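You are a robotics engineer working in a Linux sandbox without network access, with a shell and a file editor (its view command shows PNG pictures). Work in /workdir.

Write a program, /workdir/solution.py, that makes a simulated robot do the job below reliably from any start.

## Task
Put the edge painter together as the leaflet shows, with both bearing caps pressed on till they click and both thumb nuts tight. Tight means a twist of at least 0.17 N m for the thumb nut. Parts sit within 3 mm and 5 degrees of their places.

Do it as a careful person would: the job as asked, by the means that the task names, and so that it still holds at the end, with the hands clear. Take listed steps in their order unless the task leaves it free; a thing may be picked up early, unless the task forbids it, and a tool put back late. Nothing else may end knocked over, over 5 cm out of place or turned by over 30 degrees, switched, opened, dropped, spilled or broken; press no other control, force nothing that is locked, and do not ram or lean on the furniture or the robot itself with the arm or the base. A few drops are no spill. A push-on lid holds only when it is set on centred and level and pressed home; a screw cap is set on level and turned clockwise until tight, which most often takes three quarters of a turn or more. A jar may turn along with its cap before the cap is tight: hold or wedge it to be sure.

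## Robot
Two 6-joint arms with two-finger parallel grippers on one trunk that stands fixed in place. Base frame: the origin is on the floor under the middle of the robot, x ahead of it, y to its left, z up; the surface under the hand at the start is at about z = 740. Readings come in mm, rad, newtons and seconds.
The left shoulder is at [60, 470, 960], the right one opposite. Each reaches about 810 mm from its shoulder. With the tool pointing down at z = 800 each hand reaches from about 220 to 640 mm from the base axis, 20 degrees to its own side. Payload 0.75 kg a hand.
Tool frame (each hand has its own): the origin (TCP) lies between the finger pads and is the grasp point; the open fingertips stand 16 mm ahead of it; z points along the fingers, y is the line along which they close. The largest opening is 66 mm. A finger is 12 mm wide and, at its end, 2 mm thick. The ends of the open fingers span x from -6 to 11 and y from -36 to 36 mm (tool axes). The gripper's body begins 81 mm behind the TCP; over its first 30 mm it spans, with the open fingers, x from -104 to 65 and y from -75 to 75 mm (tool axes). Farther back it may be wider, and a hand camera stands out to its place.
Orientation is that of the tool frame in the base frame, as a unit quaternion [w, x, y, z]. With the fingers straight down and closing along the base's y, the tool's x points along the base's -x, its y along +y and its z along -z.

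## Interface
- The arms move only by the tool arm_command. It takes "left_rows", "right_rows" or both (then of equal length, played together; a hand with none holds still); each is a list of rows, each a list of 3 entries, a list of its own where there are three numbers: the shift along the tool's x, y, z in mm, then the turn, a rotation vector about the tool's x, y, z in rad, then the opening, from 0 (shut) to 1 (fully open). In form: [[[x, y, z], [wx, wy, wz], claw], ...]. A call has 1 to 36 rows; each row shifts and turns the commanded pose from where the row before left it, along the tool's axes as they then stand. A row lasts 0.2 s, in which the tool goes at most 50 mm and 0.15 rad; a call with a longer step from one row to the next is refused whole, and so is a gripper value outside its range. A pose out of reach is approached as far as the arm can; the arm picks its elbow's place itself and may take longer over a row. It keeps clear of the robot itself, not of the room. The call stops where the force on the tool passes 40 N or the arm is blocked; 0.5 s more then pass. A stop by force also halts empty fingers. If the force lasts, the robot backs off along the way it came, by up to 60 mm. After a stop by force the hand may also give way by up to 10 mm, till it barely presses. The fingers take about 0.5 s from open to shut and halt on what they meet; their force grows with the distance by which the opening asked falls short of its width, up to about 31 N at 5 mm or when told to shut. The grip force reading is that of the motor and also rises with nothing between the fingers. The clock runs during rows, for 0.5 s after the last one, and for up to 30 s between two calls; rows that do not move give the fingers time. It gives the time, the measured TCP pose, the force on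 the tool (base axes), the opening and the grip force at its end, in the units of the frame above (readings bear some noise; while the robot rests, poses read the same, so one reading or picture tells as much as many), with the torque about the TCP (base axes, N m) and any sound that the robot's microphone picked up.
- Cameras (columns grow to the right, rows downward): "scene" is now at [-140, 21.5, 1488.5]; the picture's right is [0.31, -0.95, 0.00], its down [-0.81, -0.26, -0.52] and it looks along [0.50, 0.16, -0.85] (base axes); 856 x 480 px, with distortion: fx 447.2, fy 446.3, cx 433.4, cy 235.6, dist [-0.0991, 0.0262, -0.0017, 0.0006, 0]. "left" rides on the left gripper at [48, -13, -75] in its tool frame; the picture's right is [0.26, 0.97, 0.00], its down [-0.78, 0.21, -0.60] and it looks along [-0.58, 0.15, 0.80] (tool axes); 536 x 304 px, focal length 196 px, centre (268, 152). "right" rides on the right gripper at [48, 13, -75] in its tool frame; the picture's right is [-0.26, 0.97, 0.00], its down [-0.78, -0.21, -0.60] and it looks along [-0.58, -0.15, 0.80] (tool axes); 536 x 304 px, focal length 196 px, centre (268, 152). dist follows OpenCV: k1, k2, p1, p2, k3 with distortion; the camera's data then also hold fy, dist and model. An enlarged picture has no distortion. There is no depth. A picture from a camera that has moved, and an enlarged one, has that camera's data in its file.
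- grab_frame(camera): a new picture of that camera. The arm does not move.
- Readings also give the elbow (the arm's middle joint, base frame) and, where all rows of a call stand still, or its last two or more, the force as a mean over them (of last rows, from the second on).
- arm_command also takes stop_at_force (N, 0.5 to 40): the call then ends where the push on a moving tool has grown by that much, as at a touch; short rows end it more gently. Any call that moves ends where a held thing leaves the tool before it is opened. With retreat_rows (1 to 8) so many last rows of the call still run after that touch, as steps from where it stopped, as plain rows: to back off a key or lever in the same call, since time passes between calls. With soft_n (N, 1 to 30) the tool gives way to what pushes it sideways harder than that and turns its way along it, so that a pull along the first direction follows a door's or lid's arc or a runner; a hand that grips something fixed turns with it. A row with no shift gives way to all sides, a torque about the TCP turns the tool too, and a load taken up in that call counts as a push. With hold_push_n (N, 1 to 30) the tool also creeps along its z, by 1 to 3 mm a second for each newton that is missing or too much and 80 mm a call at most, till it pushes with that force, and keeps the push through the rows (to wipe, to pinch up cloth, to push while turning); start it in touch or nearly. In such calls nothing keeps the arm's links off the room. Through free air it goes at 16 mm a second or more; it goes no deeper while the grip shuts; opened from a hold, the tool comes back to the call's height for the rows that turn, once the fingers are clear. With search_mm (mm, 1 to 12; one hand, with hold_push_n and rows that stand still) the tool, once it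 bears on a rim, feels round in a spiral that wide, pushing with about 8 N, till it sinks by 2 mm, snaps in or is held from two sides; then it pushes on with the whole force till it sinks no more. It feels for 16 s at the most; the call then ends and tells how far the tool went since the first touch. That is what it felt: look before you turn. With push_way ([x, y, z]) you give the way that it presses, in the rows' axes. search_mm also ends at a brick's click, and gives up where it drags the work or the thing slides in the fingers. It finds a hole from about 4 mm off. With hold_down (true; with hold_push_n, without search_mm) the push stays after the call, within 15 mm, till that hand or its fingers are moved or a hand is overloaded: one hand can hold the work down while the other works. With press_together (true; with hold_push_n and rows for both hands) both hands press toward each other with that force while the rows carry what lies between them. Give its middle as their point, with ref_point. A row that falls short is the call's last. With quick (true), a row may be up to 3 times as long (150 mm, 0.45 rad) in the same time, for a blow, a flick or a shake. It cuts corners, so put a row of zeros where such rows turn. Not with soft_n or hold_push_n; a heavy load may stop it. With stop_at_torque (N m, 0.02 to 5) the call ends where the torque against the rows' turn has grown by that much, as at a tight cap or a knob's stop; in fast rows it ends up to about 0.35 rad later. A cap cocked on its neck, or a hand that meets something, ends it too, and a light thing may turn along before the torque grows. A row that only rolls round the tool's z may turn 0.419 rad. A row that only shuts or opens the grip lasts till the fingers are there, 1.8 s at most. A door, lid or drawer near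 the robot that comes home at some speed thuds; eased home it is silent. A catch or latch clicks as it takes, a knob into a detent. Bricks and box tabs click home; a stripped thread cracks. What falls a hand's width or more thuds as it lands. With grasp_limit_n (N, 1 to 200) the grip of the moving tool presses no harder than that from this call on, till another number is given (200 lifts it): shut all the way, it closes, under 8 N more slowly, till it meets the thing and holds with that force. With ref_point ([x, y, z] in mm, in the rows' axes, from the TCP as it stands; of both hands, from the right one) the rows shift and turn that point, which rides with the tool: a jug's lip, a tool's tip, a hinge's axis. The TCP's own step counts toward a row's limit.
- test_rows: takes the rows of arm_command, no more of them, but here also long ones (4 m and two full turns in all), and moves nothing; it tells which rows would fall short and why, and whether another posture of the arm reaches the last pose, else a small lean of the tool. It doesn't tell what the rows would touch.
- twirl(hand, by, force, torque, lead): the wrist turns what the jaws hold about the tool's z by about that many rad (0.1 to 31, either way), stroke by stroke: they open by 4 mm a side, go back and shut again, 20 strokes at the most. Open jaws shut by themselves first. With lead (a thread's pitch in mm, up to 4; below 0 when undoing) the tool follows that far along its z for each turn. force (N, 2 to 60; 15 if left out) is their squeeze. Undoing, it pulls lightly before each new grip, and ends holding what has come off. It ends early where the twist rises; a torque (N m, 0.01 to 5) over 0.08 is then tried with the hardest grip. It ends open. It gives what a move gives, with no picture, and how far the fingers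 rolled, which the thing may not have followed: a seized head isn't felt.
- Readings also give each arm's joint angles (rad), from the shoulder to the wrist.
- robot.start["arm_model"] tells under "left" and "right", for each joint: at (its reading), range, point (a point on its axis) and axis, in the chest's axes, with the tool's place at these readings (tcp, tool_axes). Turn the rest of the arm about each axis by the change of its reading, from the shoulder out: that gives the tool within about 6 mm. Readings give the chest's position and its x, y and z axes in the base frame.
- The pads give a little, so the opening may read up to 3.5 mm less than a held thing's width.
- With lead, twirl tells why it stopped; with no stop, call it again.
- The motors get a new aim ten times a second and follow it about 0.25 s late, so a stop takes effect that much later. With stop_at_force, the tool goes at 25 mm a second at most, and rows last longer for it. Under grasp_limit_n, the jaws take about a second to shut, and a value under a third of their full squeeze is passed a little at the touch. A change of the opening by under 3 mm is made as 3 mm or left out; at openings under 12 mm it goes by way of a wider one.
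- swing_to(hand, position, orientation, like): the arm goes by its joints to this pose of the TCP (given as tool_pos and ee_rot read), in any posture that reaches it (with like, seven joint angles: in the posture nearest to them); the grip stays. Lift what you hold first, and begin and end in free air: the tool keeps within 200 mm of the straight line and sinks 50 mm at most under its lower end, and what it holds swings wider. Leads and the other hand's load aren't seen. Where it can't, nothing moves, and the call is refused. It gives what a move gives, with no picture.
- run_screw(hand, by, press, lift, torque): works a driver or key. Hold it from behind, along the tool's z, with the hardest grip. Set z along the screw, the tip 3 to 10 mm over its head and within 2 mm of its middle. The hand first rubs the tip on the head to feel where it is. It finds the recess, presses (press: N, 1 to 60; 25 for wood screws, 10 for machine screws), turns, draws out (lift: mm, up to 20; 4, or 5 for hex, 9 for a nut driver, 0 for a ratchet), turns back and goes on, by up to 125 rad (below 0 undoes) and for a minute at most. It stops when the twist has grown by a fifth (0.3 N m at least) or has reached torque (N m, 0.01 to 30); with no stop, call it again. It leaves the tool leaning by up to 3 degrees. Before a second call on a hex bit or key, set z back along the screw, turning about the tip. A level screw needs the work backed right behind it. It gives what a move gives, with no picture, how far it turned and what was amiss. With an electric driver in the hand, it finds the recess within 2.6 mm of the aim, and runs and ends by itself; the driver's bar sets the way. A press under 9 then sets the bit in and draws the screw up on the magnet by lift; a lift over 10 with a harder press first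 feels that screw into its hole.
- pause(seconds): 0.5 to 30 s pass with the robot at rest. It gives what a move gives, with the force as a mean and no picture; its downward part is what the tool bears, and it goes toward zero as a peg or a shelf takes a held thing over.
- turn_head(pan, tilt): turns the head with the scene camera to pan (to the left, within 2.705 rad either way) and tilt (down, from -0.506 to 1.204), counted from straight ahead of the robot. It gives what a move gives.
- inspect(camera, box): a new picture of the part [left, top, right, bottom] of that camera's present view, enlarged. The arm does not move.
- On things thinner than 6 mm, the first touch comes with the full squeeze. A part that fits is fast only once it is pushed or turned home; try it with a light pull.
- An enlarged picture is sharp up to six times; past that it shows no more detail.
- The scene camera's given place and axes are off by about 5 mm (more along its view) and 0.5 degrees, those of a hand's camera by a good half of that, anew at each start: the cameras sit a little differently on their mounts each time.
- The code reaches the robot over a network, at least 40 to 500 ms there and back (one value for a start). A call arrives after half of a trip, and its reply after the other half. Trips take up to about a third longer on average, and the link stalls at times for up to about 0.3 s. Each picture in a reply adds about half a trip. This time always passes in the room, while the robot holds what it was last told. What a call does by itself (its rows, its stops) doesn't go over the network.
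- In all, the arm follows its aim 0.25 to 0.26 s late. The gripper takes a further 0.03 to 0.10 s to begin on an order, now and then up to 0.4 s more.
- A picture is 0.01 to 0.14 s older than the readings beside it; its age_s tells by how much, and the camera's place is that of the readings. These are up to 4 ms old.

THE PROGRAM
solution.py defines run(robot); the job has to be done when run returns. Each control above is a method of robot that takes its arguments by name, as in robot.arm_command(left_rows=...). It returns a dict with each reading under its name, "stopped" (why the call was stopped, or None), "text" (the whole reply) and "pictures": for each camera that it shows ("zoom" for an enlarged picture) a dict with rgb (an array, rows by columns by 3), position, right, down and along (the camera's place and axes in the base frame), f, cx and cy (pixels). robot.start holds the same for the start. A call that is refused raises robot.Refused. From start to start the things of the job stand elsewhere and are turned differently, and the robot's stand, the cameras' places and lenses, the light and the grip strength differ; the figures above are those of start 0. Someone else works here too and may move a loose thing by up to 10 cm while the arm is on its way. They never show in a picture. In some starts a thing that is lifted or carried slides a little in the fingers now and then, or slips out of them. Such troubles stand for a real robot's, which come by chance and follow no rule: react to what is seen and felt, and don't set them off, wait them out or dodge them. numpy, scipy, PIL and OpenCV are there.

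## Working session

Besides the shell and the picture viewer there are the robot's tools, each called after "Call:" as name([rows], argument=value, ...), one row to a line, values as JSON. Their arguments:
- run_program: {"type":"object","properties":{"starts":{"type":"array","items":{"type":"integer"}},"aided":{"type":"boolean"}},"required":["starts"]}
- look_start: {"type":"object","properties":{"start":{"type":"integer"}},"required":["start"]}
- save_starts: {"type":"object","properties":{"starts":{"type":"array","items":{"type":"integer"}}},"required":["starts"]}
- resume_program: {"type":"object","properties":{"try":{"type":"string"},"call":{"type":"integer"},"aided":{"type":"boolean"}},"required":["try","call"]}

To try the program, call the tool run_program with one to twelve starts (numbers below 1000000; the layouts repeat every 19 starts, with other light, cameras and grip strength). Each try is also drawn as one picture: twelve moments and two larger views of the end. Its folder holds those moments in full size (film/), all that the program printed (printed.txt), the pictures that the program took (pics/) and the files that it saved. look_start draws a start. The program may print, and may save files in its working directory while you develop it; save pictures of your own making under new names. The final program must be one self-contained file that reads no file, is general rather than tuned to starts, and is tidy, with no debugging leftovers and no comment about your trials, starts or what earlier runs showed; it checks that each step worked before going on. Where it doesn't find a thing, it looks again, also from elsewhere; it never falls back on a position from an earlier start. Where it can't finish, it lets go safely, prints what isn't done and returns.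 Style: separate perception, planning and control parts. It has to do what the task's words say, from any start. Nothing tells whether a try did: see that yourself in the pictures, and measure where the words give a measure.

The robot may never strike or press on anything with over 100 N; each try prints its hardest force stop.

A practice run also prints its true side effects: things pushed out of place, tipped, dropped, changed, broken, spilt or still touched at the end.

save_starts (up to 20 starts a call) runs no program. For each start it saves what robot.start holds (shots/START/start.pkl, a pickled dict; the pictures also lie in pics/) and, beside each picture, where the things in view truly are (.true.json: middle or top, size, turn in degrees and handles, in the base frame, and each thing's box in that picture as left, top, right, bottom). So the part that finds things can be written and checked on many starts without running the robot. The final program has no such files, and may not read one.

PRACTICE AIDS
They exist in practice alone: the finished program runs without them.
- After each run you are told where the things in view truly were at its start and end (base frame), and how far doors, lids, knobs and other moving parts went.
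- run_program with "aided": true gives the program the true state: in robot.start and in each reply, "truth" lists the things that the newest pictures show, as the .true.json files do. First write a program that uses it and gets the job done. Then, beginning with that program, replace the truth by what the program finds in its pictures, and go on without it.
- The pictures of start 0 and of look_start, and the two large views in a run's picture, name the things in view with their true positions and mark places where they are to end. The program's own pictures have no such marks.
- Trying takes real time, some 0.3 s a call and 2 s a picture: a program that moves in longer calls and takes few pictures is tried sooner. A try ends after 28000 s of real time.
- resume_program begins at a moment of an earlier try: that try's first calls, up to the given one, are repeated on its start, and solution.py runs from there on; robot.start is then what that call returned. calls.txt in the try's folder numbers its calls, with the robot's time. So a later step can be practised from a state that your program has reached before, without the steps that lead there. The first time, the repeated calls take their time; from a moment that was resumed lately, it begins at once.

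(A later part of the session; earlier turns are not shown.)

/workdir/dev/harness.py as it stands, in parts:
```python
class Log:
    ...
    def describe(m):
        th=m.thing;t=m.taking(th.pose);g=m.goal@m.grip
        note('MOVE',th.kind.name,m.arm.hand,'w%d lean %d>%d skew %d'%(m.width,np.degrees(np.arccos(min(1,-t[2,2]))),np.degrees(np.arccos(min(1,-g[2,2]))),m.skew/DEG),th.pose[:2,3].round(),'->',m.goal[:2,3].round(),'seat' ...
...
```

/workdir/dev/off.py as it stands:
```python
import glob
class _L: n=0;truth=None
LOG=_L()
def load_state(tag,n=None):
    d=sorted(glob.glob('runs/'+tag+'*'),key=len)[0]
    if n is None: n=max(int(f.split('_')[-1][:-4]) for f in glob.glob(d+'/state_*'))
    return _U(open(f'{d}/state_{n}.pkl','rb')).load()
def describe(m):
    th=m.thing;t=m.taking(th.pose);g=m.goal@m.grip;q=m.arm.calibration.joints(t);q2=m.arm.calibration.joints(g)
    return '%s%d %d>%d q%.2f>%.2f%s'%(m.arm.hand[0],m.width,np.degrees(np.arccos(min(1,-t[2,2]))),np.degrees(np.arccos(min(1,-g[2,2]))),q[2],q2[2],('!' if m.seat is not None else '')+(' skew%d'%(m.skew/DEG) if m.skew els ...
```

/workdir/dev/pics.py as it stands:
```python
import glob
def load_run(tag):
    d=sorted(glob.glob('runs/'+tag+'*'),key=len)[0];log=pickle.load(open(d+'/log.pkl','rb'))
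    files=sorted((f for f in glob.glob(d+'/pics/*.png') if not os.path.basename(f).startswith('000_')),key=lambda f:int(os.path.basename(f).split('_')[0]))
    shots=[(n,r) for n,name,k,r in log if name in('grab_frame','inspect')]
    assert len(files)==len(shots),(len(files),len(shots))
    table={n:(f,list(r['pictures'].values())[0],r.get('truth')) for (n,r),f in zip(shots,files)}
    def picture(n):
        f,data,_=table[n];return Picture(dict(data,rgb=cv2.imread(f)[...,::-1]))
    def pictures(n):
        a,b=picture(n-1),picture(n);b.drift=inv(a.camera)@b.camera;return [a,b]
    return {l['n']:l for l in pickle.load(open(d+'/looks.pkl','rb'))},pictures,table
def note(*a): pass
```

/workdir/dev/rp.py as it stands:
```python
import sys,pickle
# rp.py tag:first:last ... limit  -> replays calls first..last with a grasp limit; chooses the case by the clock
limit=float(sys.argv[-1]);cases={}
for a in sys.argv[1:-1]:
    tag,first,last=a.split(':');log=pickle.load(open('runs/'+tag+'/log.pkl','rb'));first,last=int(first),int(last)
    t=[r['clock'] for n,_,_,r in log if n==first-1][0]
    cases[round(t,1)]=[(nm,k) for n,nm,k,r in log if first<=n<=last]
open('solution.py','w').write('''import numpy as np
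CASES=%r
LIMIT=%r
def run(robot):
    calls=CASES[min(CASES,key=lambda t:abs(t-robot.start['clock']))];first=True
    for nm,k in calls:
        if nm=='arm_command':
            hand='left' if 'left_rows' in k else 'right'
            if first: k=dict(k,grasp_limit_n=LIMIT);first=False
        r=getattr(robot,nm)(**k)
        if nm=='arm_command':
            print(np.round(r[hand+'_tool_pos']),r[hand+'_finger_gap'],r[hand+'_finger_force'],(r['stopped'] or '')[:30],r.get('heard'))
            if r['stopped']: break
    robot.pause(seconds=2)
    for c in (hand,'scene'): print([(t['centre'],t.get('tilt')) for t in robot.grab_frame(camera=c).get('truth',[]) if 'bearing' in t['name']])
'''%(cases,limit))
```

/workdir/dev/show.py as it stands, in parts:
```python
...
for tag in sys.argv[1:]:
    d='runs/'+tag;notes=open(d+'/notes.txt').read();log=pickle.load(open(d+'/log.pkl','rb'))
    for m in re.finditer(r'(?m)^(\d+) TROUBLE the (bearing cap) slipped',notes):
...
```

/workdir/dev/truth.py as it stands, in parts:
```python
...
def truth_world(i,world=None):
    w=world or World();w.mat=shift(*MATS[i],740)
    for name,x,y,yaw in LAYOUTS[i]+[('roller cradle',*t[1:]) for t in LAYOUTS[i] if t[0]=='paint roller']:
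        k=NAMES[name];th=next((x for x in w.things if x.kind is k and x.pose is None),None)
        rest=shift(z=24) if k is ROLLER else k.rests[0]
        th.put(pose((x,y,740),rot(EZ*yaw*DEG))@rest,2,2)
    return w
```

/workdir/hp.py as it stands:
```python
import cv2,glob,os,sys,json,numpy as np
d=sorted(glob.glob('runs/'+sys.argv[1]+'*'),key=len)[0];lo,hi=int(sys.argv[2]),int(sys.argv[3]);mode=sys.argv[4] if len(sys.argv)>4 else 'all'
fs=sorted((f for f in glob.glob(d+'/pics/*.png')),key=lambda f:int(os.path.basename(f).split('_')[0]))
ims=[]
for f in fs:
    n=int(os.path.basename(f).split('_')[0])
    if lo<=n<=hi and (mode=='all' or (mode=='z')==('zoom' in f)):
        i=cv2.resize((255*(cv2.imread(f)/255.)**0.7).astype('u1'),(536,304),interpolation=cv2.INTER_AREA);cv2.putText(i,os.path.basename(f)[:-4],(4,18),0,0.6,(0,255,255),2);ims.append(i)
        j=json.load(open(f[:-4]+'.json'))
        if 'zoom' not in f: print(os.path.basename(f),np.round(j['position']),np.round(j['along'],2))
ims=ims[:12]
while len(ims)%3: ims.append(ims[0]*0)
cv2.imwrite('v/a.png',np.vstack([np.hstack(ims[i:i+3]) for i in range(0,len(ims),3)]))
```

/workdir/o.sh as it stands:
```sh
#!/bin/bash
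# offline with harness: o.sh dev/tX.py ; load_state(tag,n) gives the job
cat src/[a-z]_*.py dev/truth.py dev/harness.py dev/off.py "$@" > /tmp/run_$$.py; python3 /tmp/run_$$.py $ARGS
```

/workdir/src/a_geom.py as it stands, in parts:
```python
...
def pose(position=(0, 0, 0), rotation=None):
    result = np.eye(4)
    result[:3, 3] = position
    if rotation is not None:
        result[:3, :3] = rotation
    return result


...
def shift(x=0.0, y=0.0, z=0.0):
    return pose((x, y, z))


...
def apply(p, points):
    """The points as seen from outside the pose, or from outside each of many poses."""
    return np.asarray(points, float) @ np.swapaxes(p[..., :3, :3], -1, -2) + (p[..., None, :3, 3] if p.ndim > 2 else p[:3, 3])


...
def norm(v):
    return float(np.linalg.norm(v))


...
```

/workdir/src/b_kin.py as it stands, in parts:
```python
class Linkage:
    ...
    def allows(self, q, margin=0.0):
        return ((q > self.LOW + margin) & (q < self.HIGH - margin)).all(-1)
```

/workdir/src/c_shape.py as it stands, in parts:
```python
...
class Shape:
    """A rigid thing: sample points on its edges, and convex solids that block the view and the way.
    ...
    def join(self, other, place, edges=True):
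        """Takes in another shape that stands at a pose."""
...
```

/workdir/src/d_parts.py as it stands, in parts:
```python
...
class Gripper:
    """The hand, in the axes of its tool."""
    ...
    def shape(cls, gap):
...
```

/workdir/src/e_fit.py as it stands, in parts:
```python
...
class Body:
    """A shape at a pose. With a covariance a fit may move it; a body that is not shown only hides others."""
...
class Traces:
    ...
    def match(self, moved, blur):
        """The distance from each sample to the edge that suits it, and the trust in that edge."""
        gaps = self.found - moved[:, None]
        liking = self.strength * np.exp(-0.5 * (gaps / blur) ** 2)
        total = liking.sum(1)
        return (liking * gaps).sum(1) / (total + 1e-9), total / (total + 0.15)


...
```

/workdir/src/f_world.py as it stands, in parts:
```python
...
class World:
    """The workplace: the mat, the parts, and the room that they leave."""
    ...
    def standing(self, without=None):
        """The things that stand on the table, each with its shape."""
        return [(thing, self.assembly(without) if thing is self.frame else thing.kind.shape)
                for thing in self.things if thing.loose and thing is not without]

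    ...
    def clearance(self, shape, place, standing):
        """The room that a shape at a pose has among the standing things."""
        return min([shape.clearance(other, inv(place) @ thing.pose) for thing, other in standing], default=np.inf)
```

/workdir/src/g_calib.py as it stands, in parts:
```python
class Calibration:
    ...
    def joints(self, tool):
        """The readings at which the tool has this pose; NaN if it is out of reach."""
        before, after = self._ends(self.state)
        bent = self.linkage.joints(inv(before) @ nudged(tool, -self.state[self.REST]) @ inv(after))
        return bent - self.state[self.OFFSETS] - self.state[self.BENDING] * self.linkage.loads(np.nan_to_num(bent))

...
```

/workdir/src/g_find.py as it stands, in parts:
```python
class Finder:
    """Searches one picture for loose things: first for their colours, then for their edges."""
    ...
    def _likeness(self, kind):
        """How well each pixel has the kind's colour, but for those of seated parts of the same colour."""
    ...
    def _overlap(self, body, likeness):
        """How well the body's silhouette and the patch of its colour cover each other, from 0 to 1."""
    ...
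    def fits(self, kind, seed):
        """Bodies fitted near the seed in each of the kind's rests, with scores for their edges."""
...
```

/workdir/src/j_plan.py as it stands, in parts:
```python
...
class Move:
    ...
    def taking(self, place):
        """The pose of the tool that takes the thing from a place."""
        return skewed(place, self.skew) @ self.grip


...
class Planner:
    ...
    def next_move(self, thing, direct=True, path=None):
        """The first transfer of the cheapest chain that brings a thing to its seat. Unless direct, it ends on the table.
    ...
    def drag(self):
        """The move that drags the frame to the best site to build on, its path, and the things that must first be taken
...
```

```bash
cd /workdir; python3 dev/rp.py 052_start157:235:236 052_start155:336:337 052_start159:419:420 8; python3 hp.py 056_start77777 290 372 w
```

```text
293_right.png [396. -60. 884.] [ 0.03  0.15 -0.99]
297_right.png [430. -60. 852.] [ 0.05  0.17 -0.98]
302_right.png [428. -61. 843.] [ 0.04  0.15 -0.99]
307_right.png [387. -47. 787.] [-0.6   0.8  -0.05]
317_right.png [409. -68. 786.] [-0.59  0.8  -0.04]
322_left.png [284.  50. 881.] [ 0.53 -0.33 -0.78]
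325_left.png [284.  50. 834.] [ 0.53 -0.35 -0.77]
333_scene.png [-126.    0. 1501.] [ 0.66  0.   -0.75]
336_left.png [350.  56. 952.] [-0.34 -0.35 -0.87]
344_scene.png [-126.    0. 1501.] [ 0.66  0.   -0.75]
346_scene.png [-126.    0. 1501.] [ 0.66  0.   -0.75]
349_left.png [294.  73. 947.] [ 0.63  0.03 -0.77]
352_left.png [515. 207. 920.] [-0.38 -0.51 -0.77]
360_scene.png [-126.    0. 1501.] [ 0.66  0.   -0.75]
362_scene.png [-126.    0. 1501.] [ 0.66  0.   -0.75]
365_left.png [320.  16. 940.] [ 0.57  0.27 -0.78]Traceback (most recent call last):
  File "/workdir/dev/rp.py", line 6, in <module>
    t=[r['clock'] for n,_,_,r in log if n==first-1][0]
       ~^^^^^^^^^
KeyError: 'clock'
```

Call:
resume_program(try="052_start157", call=234, aided=true)

```text
start 157: the program ran to its end; ended at 335 s after 8 calls; force stops 0; side effects: edge cap1 is still touched; picture: runs/060_start157/film.png
truly, at the start (base frame, mm): edge painter frame middle [420.0, 11.0, 772.0], turned -170.0 degrees; paint trough middle [315.0, 189.0, 751.0], turned -17.0 degrees; paint roller middle [445.0, 188.0, 764.0], turned -104.0 degrees; paint wiper middle [540.0, 154.0, 751.0], turned 135.0 degrees; guide deck middle [394.0, -147.0, 748.0], turned -152.0 degrees; bearing cap middle [247.0, 142.0, 745.0], turned -113.0 degrees; bearing cap middle [548.0, -71.0, 745.0], turned -169.0 degrees; thumb nut middle [374.0, 95.0, 747.0], turned -84.0 degrees; thumb nut middle [259.0, 58.0, 747.0], turned 8.0 degrees; roller cradle middle [444.0, 187.0, 754.0], turned -104.0 degrees; oval turn lock middle [395.0, 345.0, 749.0], turned -90.0 degrees; knurled handle nut middle [320.0, 360.0, 748.0], turned -90.0 degrees; knurled handle nut middle [265.0, 360.0, 748.0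], turned -90.0 degrees; name card frame middle [480.0, 350.0, 744.0], turned -90.0 degrees; edge painter leaflet middle [677.0, 85.0, 873.0], turned -90.0 degrees; rivet cap middle [320.0, 421.0, 745.0], turned -90.0 degrees
truly, at the end (base frame, mm): edge painter frame middle [355.0, 6.0, 772.0], turned -168.0 degrees; paint trough middle [355.0, 6.0, 763.0], turned -168.0 degrees; paint roller middle [355.0, 6.0, 779.0], turned 13.0 degrees; paint wiper middle [380.0, 12.0, 775.0], turned 12.0 degrees; guide deck middle [394.0, -147.0, 748.0], turned -152.0 degrees; bearing cap middle [247.0, 142.0, 745.0], turned -113.0 degrees; bearing cap middle [521.0, -191.0, 768.0], turned 45.0 degrees; thumb nut middle [374.0, 95.0, 747.0], turned -84.0 degrees; thumb nut middle [259.0, 58.0, 747.0], turned 8.0 degrees; case lid middle [390.0, -400.0, 767.0], turned 0.0 degrees; rivet cap middle [320.0, 473.0, 745.0], turned -90.0 degrees; edge painter leaflet middle [677.0, 85.0, 873.0], turned -90.0 degrees; rivet cap middle [320.0, 421.0, 745.0], turned -90.0 degrees; rivet cap middle [320.0, 525.0, 745.0], turned -90.0 degrees; strap keeper middle [385.0, 505.0, 744.0], turned -90.0 degrees; rivet cap middle [265.0, 473.0, 745.0], turned -90.0 degrees
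[ 291. -138.  758.] 29.4 8.7  None
[ 291. -140.  792.] 29.4 8.5  None
[ 512. -185.  781.] 29.4 9.3  None
[([247.0, 142.0, 745.0], 90), ([521.0, -191.0, 768.0], 2)]
[([247.0, 142.0, 745.0], 90), ([521.0, -191.0, 768.0], 2)]
```

Call:
resume_program(try="052_start155", call=335, aided=true)

```text
start 155: the program ran to its end; ended at 598 s after 8 calls; force stops 0; side effects: none; picture: runs/061_start155/film.png
truly, at the start (base frame, mm): edge painter frame middle [418.0, 94.0, 772.0], turned -165.0 degrees; paint trough middle [498.0, 235.0, 751.0], turned 116.0 degrees; paint roller middle [284.0, 235.0, 764.0], turned -89.0 degrees; paint wiper middle [269.0, -97.0, 751.0], turned -131.0 degrees; guide deck middle [432.0, -176.0, 748.0], turned 70.0 degrees; bearing cap middle [287.0, 91.0, 745.0], turned 80.0 degrees; bearing cap middle [342.0, -210.0, 745.0], turned 84.0 degrees; thumb nut middle [456.0, -53.0, 747.0], turned -125.0 degrees; thumb nut middle [323.0, -73.0, 747.0], turned -2.0 degrees; roller cradle middle [284.0, 235.0, 754.0], turned -89.0 degrees; oval turn lock middle [395.0, 395.0, 749.0], turned -90.0 degrees; knurled handle nut middle [320.0, 410.0, 748.0], turned -90.0 degrees; name card frame middle [480.0, 400.0, 744.0], turned -90.0 degrees; edge painter leaflet middle [682.0, 53.0, 873.0], turned -100.0 degrees; case lid middle [390.0, -350.0, 767.0], turned 0.0 degrees; knurled handle nut middle [265.0, 410.0, 748.0], turned -90.0 degrees
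truly, at the end (base frame, mm): edge painter frame middle [418.0, 94.0, 772.0], turned -165.0 degrees; paint trough middle [418.0, 94.0, 763.0], turned 15.0 degrees; paint roller middle [418.0, 94.0, 779.0], turned -165.0 degrees; paint wiper middle [444.0, 100.0, 775.0], turned 15.0 degrees; guide deck middle [432.0, -176.0, 748.0], turned 70.0 degrees; bearing cap middle [415.0, 203.0, 745.0], turned -30.0 degrees; bearing cap middle [412.0, 117.0, 792.0], turned -164.0 degrees; thumb nut middle [456.0, -53.0, 747.0], turned -125.0 degrees; thumb nut middle [323.0, -73.0, 747.0], turned -2.0 degrees; roller cradle middle [284.0, 237.0, 754.0], turned -89.0 degrees; oval turn lock middle [395.0, 395.0, 749.0], turned -90.0 degrees; name card frame middle [480.0, 400.0, 744.0], turned -90.0 degrees; knurled handle nut middle [320.0, 410.0, 748.0], turned -90.0 degrees; knurled handle nut middle [265.0, 410.0, 748.0], turned -90.0 degrees; strap keeper middle [385.0, 475.0, 744.0], turned -90.0 degrees; rivet cap middle [320.0, 471.0, 745.0], turned -90.0 degrees
[427. 227. 761.] 29.5 8.7  None
[427. 228. 794.] 29.5 8.3  None
[417. 225. 866.] 8.0 0.0 stopped in row 7 (left hand):  None
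[([415.0, 203.0, 745.0], 90), ([412.0, 117.0, 792.0], 0)]
[([415.0, 203.0, 745.0], 90), ([412.0, 117.0, 792.0], 0)]
```

View /workdir/v/a.png

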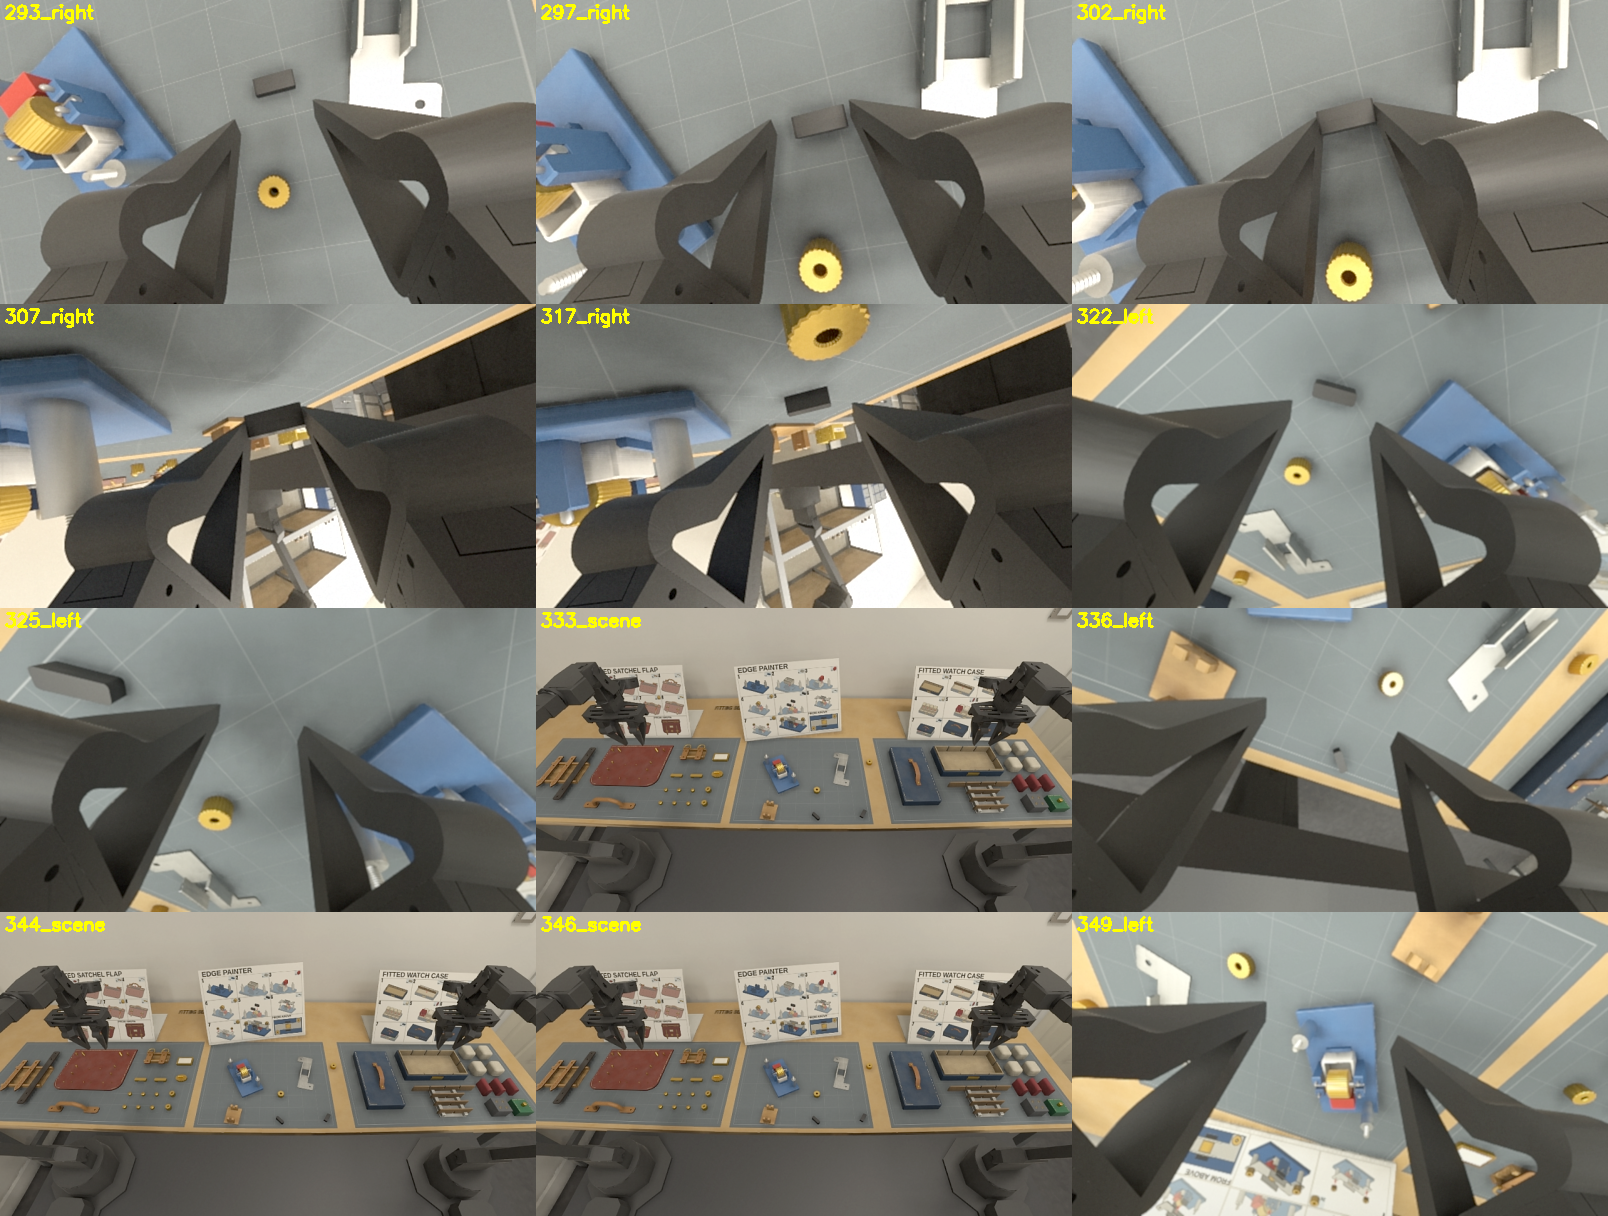

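```bash
cd /workdir; cat src/b_kin.py | sed -n 1,63p; sed -n '/def rough_joints/,/^    def [a-z_]*(/p;/def joints/,/^    def [a-z_]*(/p' src/g_calib.py; cat > dev/t81.py <<'E'
import sys,collections
lo,hi=int(sys.argv[1]),int(sys.argv[2])
job=load_state('037_start60',323);p=job.planner;rng=np.random.default_rng(lo);cnt=collections.Counter()
def check(m):
    a=m.arm;t=m.taking(m.thing.pose);g=m.goal@m.grip;bad=[]
    lv=ENTRY[m.thing.kind] if m.seat is not None else 0
    for name,x in (('back50',t@shift(z=-50)),('back25',t@shift(z=-25)),('take',t),('lift',shift(z=35)@t),('over',shift(z=lv+24)@g),('goal',g),('leave',g@shift(z=-35))):
        if not a.linkage.allows(a.calibration.joints(x),-0.02): bad.append((name,a.calibration.joints(x).round(2).tolist()))
    return bad
for i in range(lo,hi):
    w=truth_world(i%19);p.world=w
    for a in p.arms: a.world=w
    m,path,way=p.drag()
    if m is not None:
        for t in way: t.pose=p.next_move(t,False,path).goal
        w.frame.pose=m.goal
    for th in [w.trough,w.wiper,*w.caps,*w.caps,w.deck,*w.nuts]:
        keep=th.pose
        for _ in range(200):
            place=pose(apply(w.mat,rng.uniform((-190,-290,0),(140,270,0))),rot(EZ*rng.uniform(0,6.3)))@th.kind.stages[rng.integers(len(th.kind.stages)) if th.kind in (CAP,NUT) else 0]
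            if w.clearance(th.kind.shape,place,w.standing(th))>8: break
        th.pose=place
        try:
            for _ in range(6):
                m=p.next_move(th);b=check(m);cnt['moves']+=1
                if b: cnt['bad']+=1;print(i,th.kind.name,th.pose[:2,3].round(),describe(m),b)
                th.pose=m.goal
                if m.seat is not None: break
            else: print(i,th.kind.name,'loops');cnt['loop']+=1
        except Trouble as t: cnt['noway']+=1;print(i,t,th.pose[:2,3].round(),th.pose[2,:3].round(),w.mat[:2,3])
        cnt['things']+=1;th.pose=keep
print(cnt)
E
nproc; for k in 0 1 2 3; do ARGS="$((k*10)) $((k*10+10))" OMP_NUM_THREADS=1 ./o.sh dev/t81.py > /tmp/t81_$k.txt 2>&1 & done; wait; cat /tmp/t81_?.txt | cut -c1-220
```

```text
class Linkage:
    """Kinematics of one arm. Its joints: base yaw, shoulder, elbow, forearm roll, wrist pitch, tool roll."""
    UPPER, CRANK, FORE, HAND = np.hypot(300, 59.55), np.arctan2(59.55, 300), 300.0, 200.0
    LOW = np.array([-2.9, -1.7, 0.5, -1.9, 0.2, -2.98])
    HIGH = np.array([2.9, 1.185, 2.9, 1.9, 2.13, 2.98])

    def __init__(self, hand):
        self.side = 1.0 if hand == "left" else -1.0
        self.shoulder = np.array([60.0, 470.0 * self.side, 960.0])

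    def _frames(self, q):
        """A point on each joint's axis, the axes, and the pose of the tool."""
        base = rot(-self.side * q[0] * EZ)
        fore = base @ rot((q[1] + q[2]) * EY)
        rolled = fore @ rot(-self.side * q[3] * EZ)
        tool = rolled @ rot(q[4] * EY) @ rot(-self.side * q[5] * EZ)
        elbow = self.shoulder + self.UPPER * (base @ rot((q[1] + self.CRANK) * EY))[:, 2]
        wrist = elbow + self.FORE * fore[:, 2]
        points = np.array([self.shoulder, self.shoulder, elbow, wrist, wrist, wrist])
        axes = np.array([-self.side * EZ, base[:, 1], base[:, 1], -self.side * fore[:, 2], rolled[:, 1], -self.side * tool[:, 2]])
        return points, axes, pose(wrist + self.HAND * tool[:, 2], tool)

    def tool(self, q):
        return self._frames(q)[2]

    def jacobian(self, q):
        points, axes, tool = self._frames(q)
        return np.hstack([np.cross(axes, tool[:3, 3] - points), axes]).T

    def loads(self, q):
        """Roughly the torque (N m) that gravity puts on each joint."""
        points, axes, tool = self._frames(q)
        middles = (points[1:4] + np.vstack([points[2:4], tool[:3, 3]])) / 2
        torques = np.zeros(6)
        for weight, middle, carriers in zip((7.8, 7.8, 8.8), middles, (2, 3, 5)):
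            lever = middle - points
            torques[:carriers] += 1e-3 * weight * (axes[:, 1] * lever[:, 0] - axes[:, 0] * lever[:, 1])[:carriers]
        return torques

    def joints(self, tools):
        """The joint angles for one or many poses of the tool, with the elbow up; NaN where the arm is too short."""
        x, y, z = np.moveaxis(tools[..., :3, 3] - self.HAND * tools[..., :3, 2] - self.shoulder, -1, 0)
        span, yaw, slope = np.sqrt(x * x + y * y + z * z), np.arctan2(y, x), np.arctan2(np.hypot(x, y), z)
        with np.errstate(invalid="ignore"):
            upper = slope - np.arccos((self.UPPER ** 2 + span ** 2 - self.FORE ** 2) / (2 * self.UPPER * span))
            fore = slope + np.arccos((self.FORE ** 2 + span ** 2 - self.UPPER ** 2) / (2 * self.FORE * span))
        cy, sy, cf, sf = np.cos(yaw), np.sin(yaw), np.cos(fore), np.sin(fore)
        axes = np.array([[cy * cf, sy * cf, -sf], [-sy, cy, 0 * cy], [cy * sf, sy * sf, cf]])
        m = np.moveaxis(axes, (0, 1), (-2, -1)) @ tools[..., :3, :3]
        return np.stack([-self.side * yaw, upper - self.CRANK, fore - upper + self.CRANK,
                         -self.side * np.arctan2(m[..., 1, 2], m[..., 0, 2]), np.arccos(m[..., 2, 2].clip(-1, 1)),
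                         -self.side * np.arctan2(m[..., 2, 1], -m[..., 2, 0])], -1)

    def fused(self, q, tool):
        """The joint angles that agree best with coarse readings of them and with a reading of the tool's pose."""
        weights = np.diag([4e-3] * 3 + [0.55] * 3)
        system = np.vstack([weights @ self.jacobian(q), np.eye(6)])
        return q + np.linalg.lstsq(system, np.r_[weights @ offset(tool, self.tool(q)), np.zeros(6)], rcond=None)[0]

    def allows(self, q, margin=0.0):
        return ((q > self.LOW + margin) & (q < self.HIGH - margin)).all(-1)
    def rough_joints(self, tools):
        before, after = self._ends(self.state)
        typical = self.state[self.OFFSETS] + self.state[self.BENDING] * np.array([0, 7, 3.3, 0, 0, 0])
        return self.linkage.joints(inv(before) @ tools @ inv(after)) - typical

    def joints(self, tool):
    def joints(self, tool):
        """The readings at which the tool has this pose; NaN if it is out of reach."""
        before, after = self._ends(self.state)
        bent = self.linkage.joints(inv(before) @ nudged(tool, -self.state[self.REST]) @ inv(after))
        return bent - self.state[self.OFFSETS] - self.state[self.BENDING] * self.linkage.loads(np.nan_to_num(bent))

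    def fade(self, travel):
2
Counter({'moves': 191, 'things': 90})
15 there is no way to move the bearing cap [631.  35.] [ 0. -0. -1.] [495.  20.]
16 bearing cap [ 316. -123.] r30 52>37 q0.92>0.99 [('back50', [0.67, 1.28, 0.54, 0.49, 2.11, -2.5])]
Counter({'moves': 199, 'things': 90, 'noway': 1, 'bad': 1})
Counter({'moves': 197, 'things': 90})
Counter({'moves': 210, 'things': 90})
```

```bash
cd /workdir; cat > dev/t82.py <<'E'
import re,sys
KINDS={k.name:k for k in (FRAME,CRADLE,ROLLER,DECK,TROUGH,WIPER,CAP,NUT)}
out=[]
for d in sorted(glob.glob('runs/04[016]_start*')+glob.glob('runs/05[02]_start*'))[int(sys.argv[1])::2]:
    try: looks,pictures,table=load_run(d[5:]);notes=open(d+'/notes.txt').read()
    except Exception as e: continue
    for m in re.finditer(r'(?m)^(\d+) rest (bearing cap|thumb nut|wiper|trough|deck|roller) (\S+)',notes):
        n,kind=int(m.group(1)),KINDS[m.group(2)];L=looks[n];pics=pictures(n);w=World();w.mat=L['mat']
        for t,(nm,p,c,seat,held) in zip(w.things,L['things']): t.pose,t.covariance,t.seat,t.held=p,c,seat,held
        cands=[t for t in w.things if t.kind is kind and t.loose]
        def centred(t):
            s=apply(inv(L['cam']@pics[1].drift),t.pose[:3,3]);return norm(s[:2])/max(s[2],1)
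        th=min(cands,key=centred)
        hand=Shape(1).join(Gripper.shape(L['gap']),inv(L['mount']),False);cam=Body(hand,L['cam'])
        others=[Body(s,t.pose,shown=False) for t,s in w.standing(th)]
        f=Finder(pics[1],cam,w,others);foot=np.r_[th.pose[:2,3],apply(th.pose,kind.shape.skin)[:,2].min()]
        body,score=max(f.fits(kind,foot),key=lambda p:p[1],default=(None,0))
        if score<=0.55: body=Body(kind.shape,th.pose)
        f0=Finder(pics[0],cam,w,others)
        tr=[t['centre'] for t in (table[n][2] or [])+(table[n-1][2] or []) if kind.name in t['name'] and 'cradle' not in t['name']]
        dist=min([norm(np.subtract(c,body.pose[:3,3])[:2]) for c in tr],default=999)
        print(d[5:],n,kind.name.split()[-1],'real' if dist<7 else 'FAKE','edges %.2f zoom %.2f whole %.2f'%(score,f._overlap(body,f._likeness(kind)),f0._overlap(body,f0._likeness(kind))),body.pose[:3,3].round(),flush=True)
E
for k in 0 1; do ARGS="$k" OMP_NUM_THREADS=1 ./o.sh dev/pics.py dev/t82.py > /tmp/t82_$k.txt 2>&1 & done; wait; cat /tmp/t82_?.txt | grep -v real | cut -c1-150; cat /tmp/t82_?.txt | grep -c real; cat /tmp/t82_?.txt | grep real | sort -k8,8n | head -8;echo; cat /tmp/t82_?.txt | grep real | sort -k10,10n | head -8; echo; cat /tmp/t82_?.txt | grep real | sort -k6,6n | head -5
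```

```text
040_start81 193 cap FAKE edges 0.81 zoom 0.44 whole 0.41 [548. -63. 745.]
046_start141 366 cap FAKE edges 0.82 zoom 0.49 whole 0.46 [385. 247. 745.]
046_start143 85 cap FAKE edges 0.83 zoom 0.46 whole 0.41 [328.  46. 745.]
046_start143 490 cap FAKE edges 0.82 zoom 0.28 whole 0.31 [ 280. -198.  745.]
050_start145 177 cap FAKE edges 0.79 zoom 0.58 whole 0.59 [485.  -2. 745.]
050_start145 288 cap FAKE edges 0.79 zoom 0.57 whole 0.53 [379. -22. 745.]
050_start149 175 cap FAKE edges 0.83 zoom 0.45 whole 0.56 [ 400. -183.  745.]
050_start149 285 cap FAKE edges 0.81 zoom 0.52 whole 0.48 [343. -21. 745.]
050_start151 240 cap FAKE edges 0.81 zoom 0.60 whole 0.57 [446. 199. 745.]
050_start151 325 cap FAKE edges 0.82 zoom 0.45 whole 0.45 [325.  27. 745.]
050_start181 89 cap FAKE edges 0.79 zoom 0.51 whole 0.50 [330.  47. 745.]
050_start181 364 cap FAKE edges 0.80 zoom 0.25 whole 0.32 [ 279. -196.  745.]
052_start157 247 cap FAKE edges 0.66 zoom 0.35 whole 0.40 [339.   3. 761.]
052_start157 268 cap FAKE edges 0.54 zoom 0.30 whole 0.32 [ 394. -148.  745.]
052_start157 289 cap FAKE edges 0.00 zoom 0.30 whole 0.39 [340.  -6. 760.]
052_start157 306 cap FAKE edges 0.56 zoom 0.30 whole 0.28 [339.  -1. 761.]
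052_start157 325 cap FAKE edges 0.37 zoom 0.25 whole 0.32 [176.  66. 746.]
052_start157 341 cap FAKE edges 0.68 zoom 0.57 whole 0.61 [334.  -4. 761.]
052_start157 356 cap FAKE edges 0.50 zoom 0.03 whole 0.06 [334.   8. 791.]
052_start157 403 cap FAKE edges 0.64 zoom 0.06 whole 0.08 [338.   0. 792.]
052_start157 431 cap FAKE edges 0.41 zoom 0.22 whole 0.29 [204. 228. 746.]
052_start157 445 cap FAKE edges 0.00 zoom 0.11 whole 0.13 [334.  -0. 792.]
052_start157 495 cap FAKE edges 0.59 zoom 0.37 whole 0.35 [338.  -3. 761.]
052_start157 515 cap FAKE edges 0.69 zoom 0.06 whole 0.01 [334.  -8. 760.]
052_start157 536 cap FAKE edges 0.79 zoom 0.34 whole 0.37 [344.  -5. 760.]
052_start157 552 cap FAKE edges 0.45 zoom 0.48 whole 0.26 [175.  50. 745.]
040_start80 189 cap FAKE edges 0.79 zoom 0.49 whole 0.39 [415.  53. 745.]
040_start82 187 cap FAKE edges 0.82 zoom 0.46 whole 0.34 [ 265. -126.  745.]
040_start82 288 cap FAKE edges 0.81 zoom 0.58 whole 0.47 [550. -13. 745.]
040_start84 299 cap FAKE edges 0.38 zoom 0.41 whole 0.29 [173. 156. 745.]
040_start84 313 cap FAKE edges 0.38 zoom 0.11 whole 0.10 [417. 136. 757.]
040_start86 332 cap FAKE edges 0.51 zoom 0.34 whole 0.37 [223. 104. 745.]
040_start86 343 cap FAKE edges 0.00 zoom 0.23 whole 0.31 [436.  99. 761.]
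041_start104 300 cap FAKE edges 0.77 zoom 0.40 whole 0.45 [ 330. -108.  745.]
041_start104 379 cap FAKE edges 0.72 zoom 0.36 whole 0.41 [ 322. -201.  745.]
041_start104 409 cap FAKE edges 0.76 zoom 0.47 whole 0.45 [333. -95. 746.]
041_start87 248 cap FAKE edges 0.81 zoom 0.50 whole 0.50 [423.  86. 745.]
041_start87 328 cap FAKE edges 0.82 zoom 0.47 whole 0.47 [341. 252. 745.]
041_start91 216 cap FAKE edges 0.82 zoom 0.55 whole 0.52 [615.  25. 745.]
041_start91 326 cap FAKE edges 0.82 zoom 0.41 whole 0.34 [487. 222. 745.]
046_start134 198 cap FAKE edges 0.80 zoom 0.53 whole 0.50 [414. 329. 745.]
046_start138 239 cap FAKE edges 0.82 zoom 0.44 whole 0.36 [552. -78. 745.]
046_start138 345 cap FAKE edges 0.80 zoom 0.35 whole 0.37 [251. 136. 745.]
046_start142 251 cap FAKE edges 0.82 zoom 0.43 whole 0.46 [ 335. -101.  745.]
046_start142 332 cap FAKE edges 0.79 zoom 0.52 whole 0.50 [ 328. -194.  745.]
046_start144 92 trough FAKE edges 0.50 zoom 0.59 whole 0.61 [653.  23. 762.]
046_start144 113 trough FAKE edges 0.42 zoom 0.13 whole 0.13 [612. 239. 815.]
046_start144 729 cap FAKE edges 0.82 zoom 0.51 whole 0.53 [422.  79. 745.]
046_start144 812 cap FAKE edges 0.82 zoom 0.46 whole 0.47 [341. 246. 745.]
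103
040_start76 238 cap real edges 0.68 zoom 0.14 whole 0.17 [228. -37. 746.]
040_start79 170 cap real edges 0.83 zoom 0.18 whole 0.31 [ 339. -211.  745.]
041_start90 376 cap real edges 0.81 zoom 0.22 whole 0.27 [ 346. -145.  745.]
040_start75 329 cap real edges 0.72 zoom 0.24 whole 0.24 [ 421. -308.  746.]
040_start86 362 cap real edges 0.81 zoom 0.24 whole 0.27 [ 282. -185.  745.]
050_start162 372 cap real edges 0.80 zoom 0.24 whole 0.29 [ 280. -191.  745.]
050_start147 365 cap real edges 0.80 zoom 0.27 whole 0.31 [ 344. -156.  745.]
040_start76 319 cap real edges 0.80 zoom 0.30 whole 0.33 [238. 120. 745.]

040_start76 238 cap real edges 0.68 zoom 0.14 whole 0.17 [228. -37. 746.]
040_start75 329 cap real edges 0.72 zoom 0.24 whole 0.24 [ 421. -308.  746.]
040_start80 253 cap real edges 0.82 zoom 0.34 whole 0.26 [227. -70. 745.]
040_start86 362 cap real edges 0.81 zoom 0.24 whole 0.27 [ 282. -185.  745.]
041_start90 376 cap real edges 0.81 zoom 0.22 whole 0.27 [ 346. -145.  745.]
050_start162 372 cap real edges 0.80 zoom 0.24 whole 0.29 [ 280. -191.  745.]
052_start155 293 cap real edges 0.81 zoom 0.32 whole 0.30 [287.  93. 745.]
040_start79 170 cap real edges 0.83 zoom 0.18 whole 0.31 [ 339. -211.  745.]

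052_start161 748 roller real edges 0.61 zoom 0.73 whole 0.60 [422. 102. 782.]
040_start76 238 cap real edges 0.68 zoom 0.14 whole 0.17 [228. -37. 746.]
040_start75 275 cap real edges 0.72 zoom 0.31 whole 0.35 [331.  22. 745.]
040_start75 329 cap real edges 0.72 zoom 0.24 whole 0.24 [ 421. -308.  746.]
040_start81 296 cap real edges 0.72 zoom 0.32 whole 0.34 [246. 149. 745.]
```

```bash
cd /workdir; python3 - <<'E'
import glob,re,numpy as np,collections
first=collections.defaultdict(list);second=collections.defaultdict(list)
for d in sorted(glob.glob('runs/046_start*')+glob.glob('runs/05[02]_start*')):
    try: L=open(d+'/notes.txt').read().splitlines()
    except: continue
    cur=[]
    for l in L:
        m=re.match(r'(\d+)\s+guess (.*?) (\d+) \[(.*?)\] (\S+) (\d+) (\S+)',l)
        if m: cur.append((float(m.group(7)),np.array(m.group(4).split(),float)))
        m=re.match(r'(\d+) found (.*?) (\[|False)',l)
        if m and cur:
            cur.sort(key=lambda c:-c[0]);k=m.group(2)
            if int(m.group(1))<8:
                first[k].append(cur[0][0]); o=[c[0] for c in cur if np.linalg.norm(c[1]-cur[0][1])>20]
                second[k].append(o[0] if o else 0)
            elif '157' in d and m.group(3)=='[': second['phantom'].append(cur[0][0])
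            cur=[]
for k in first: print(k,np.percentile(first[k],[0,10,50,90]).round(2),np.percentile(second[k],[10,50,90,100]).round(2))
print(np.round(second['phantom'],2))
E
```

```text
frame [0.81 0.84 0.87 0.89] [0. 0. 0. 0.]
cradle [0.76 0.77 0.78 0.8 ] [0.11 0.2  0.3  0.39]
deck [0.86 0.89 0.92 0.97] [0. 0. 0. 0.]
trough [0.72 0.81 0.9  0.93] [0.74 0.86 0.89 0.91]
wiper [0.93 0.95 0.97 0.99] [0.7  0.75 0.78 0.81]
thumb nut [0.78 0.85 0.91 0.92] [0.   0.   0.   0.56]
bearing cap [0.57 0.71 0.78 0.81] [0.   0.54 0.79 0.8 ]
[0.61 0.68 0.61 0.63 0.66 0.62 0.68 0.72 0.63 0.64 0.67 0.7  0.61 0.64]
```

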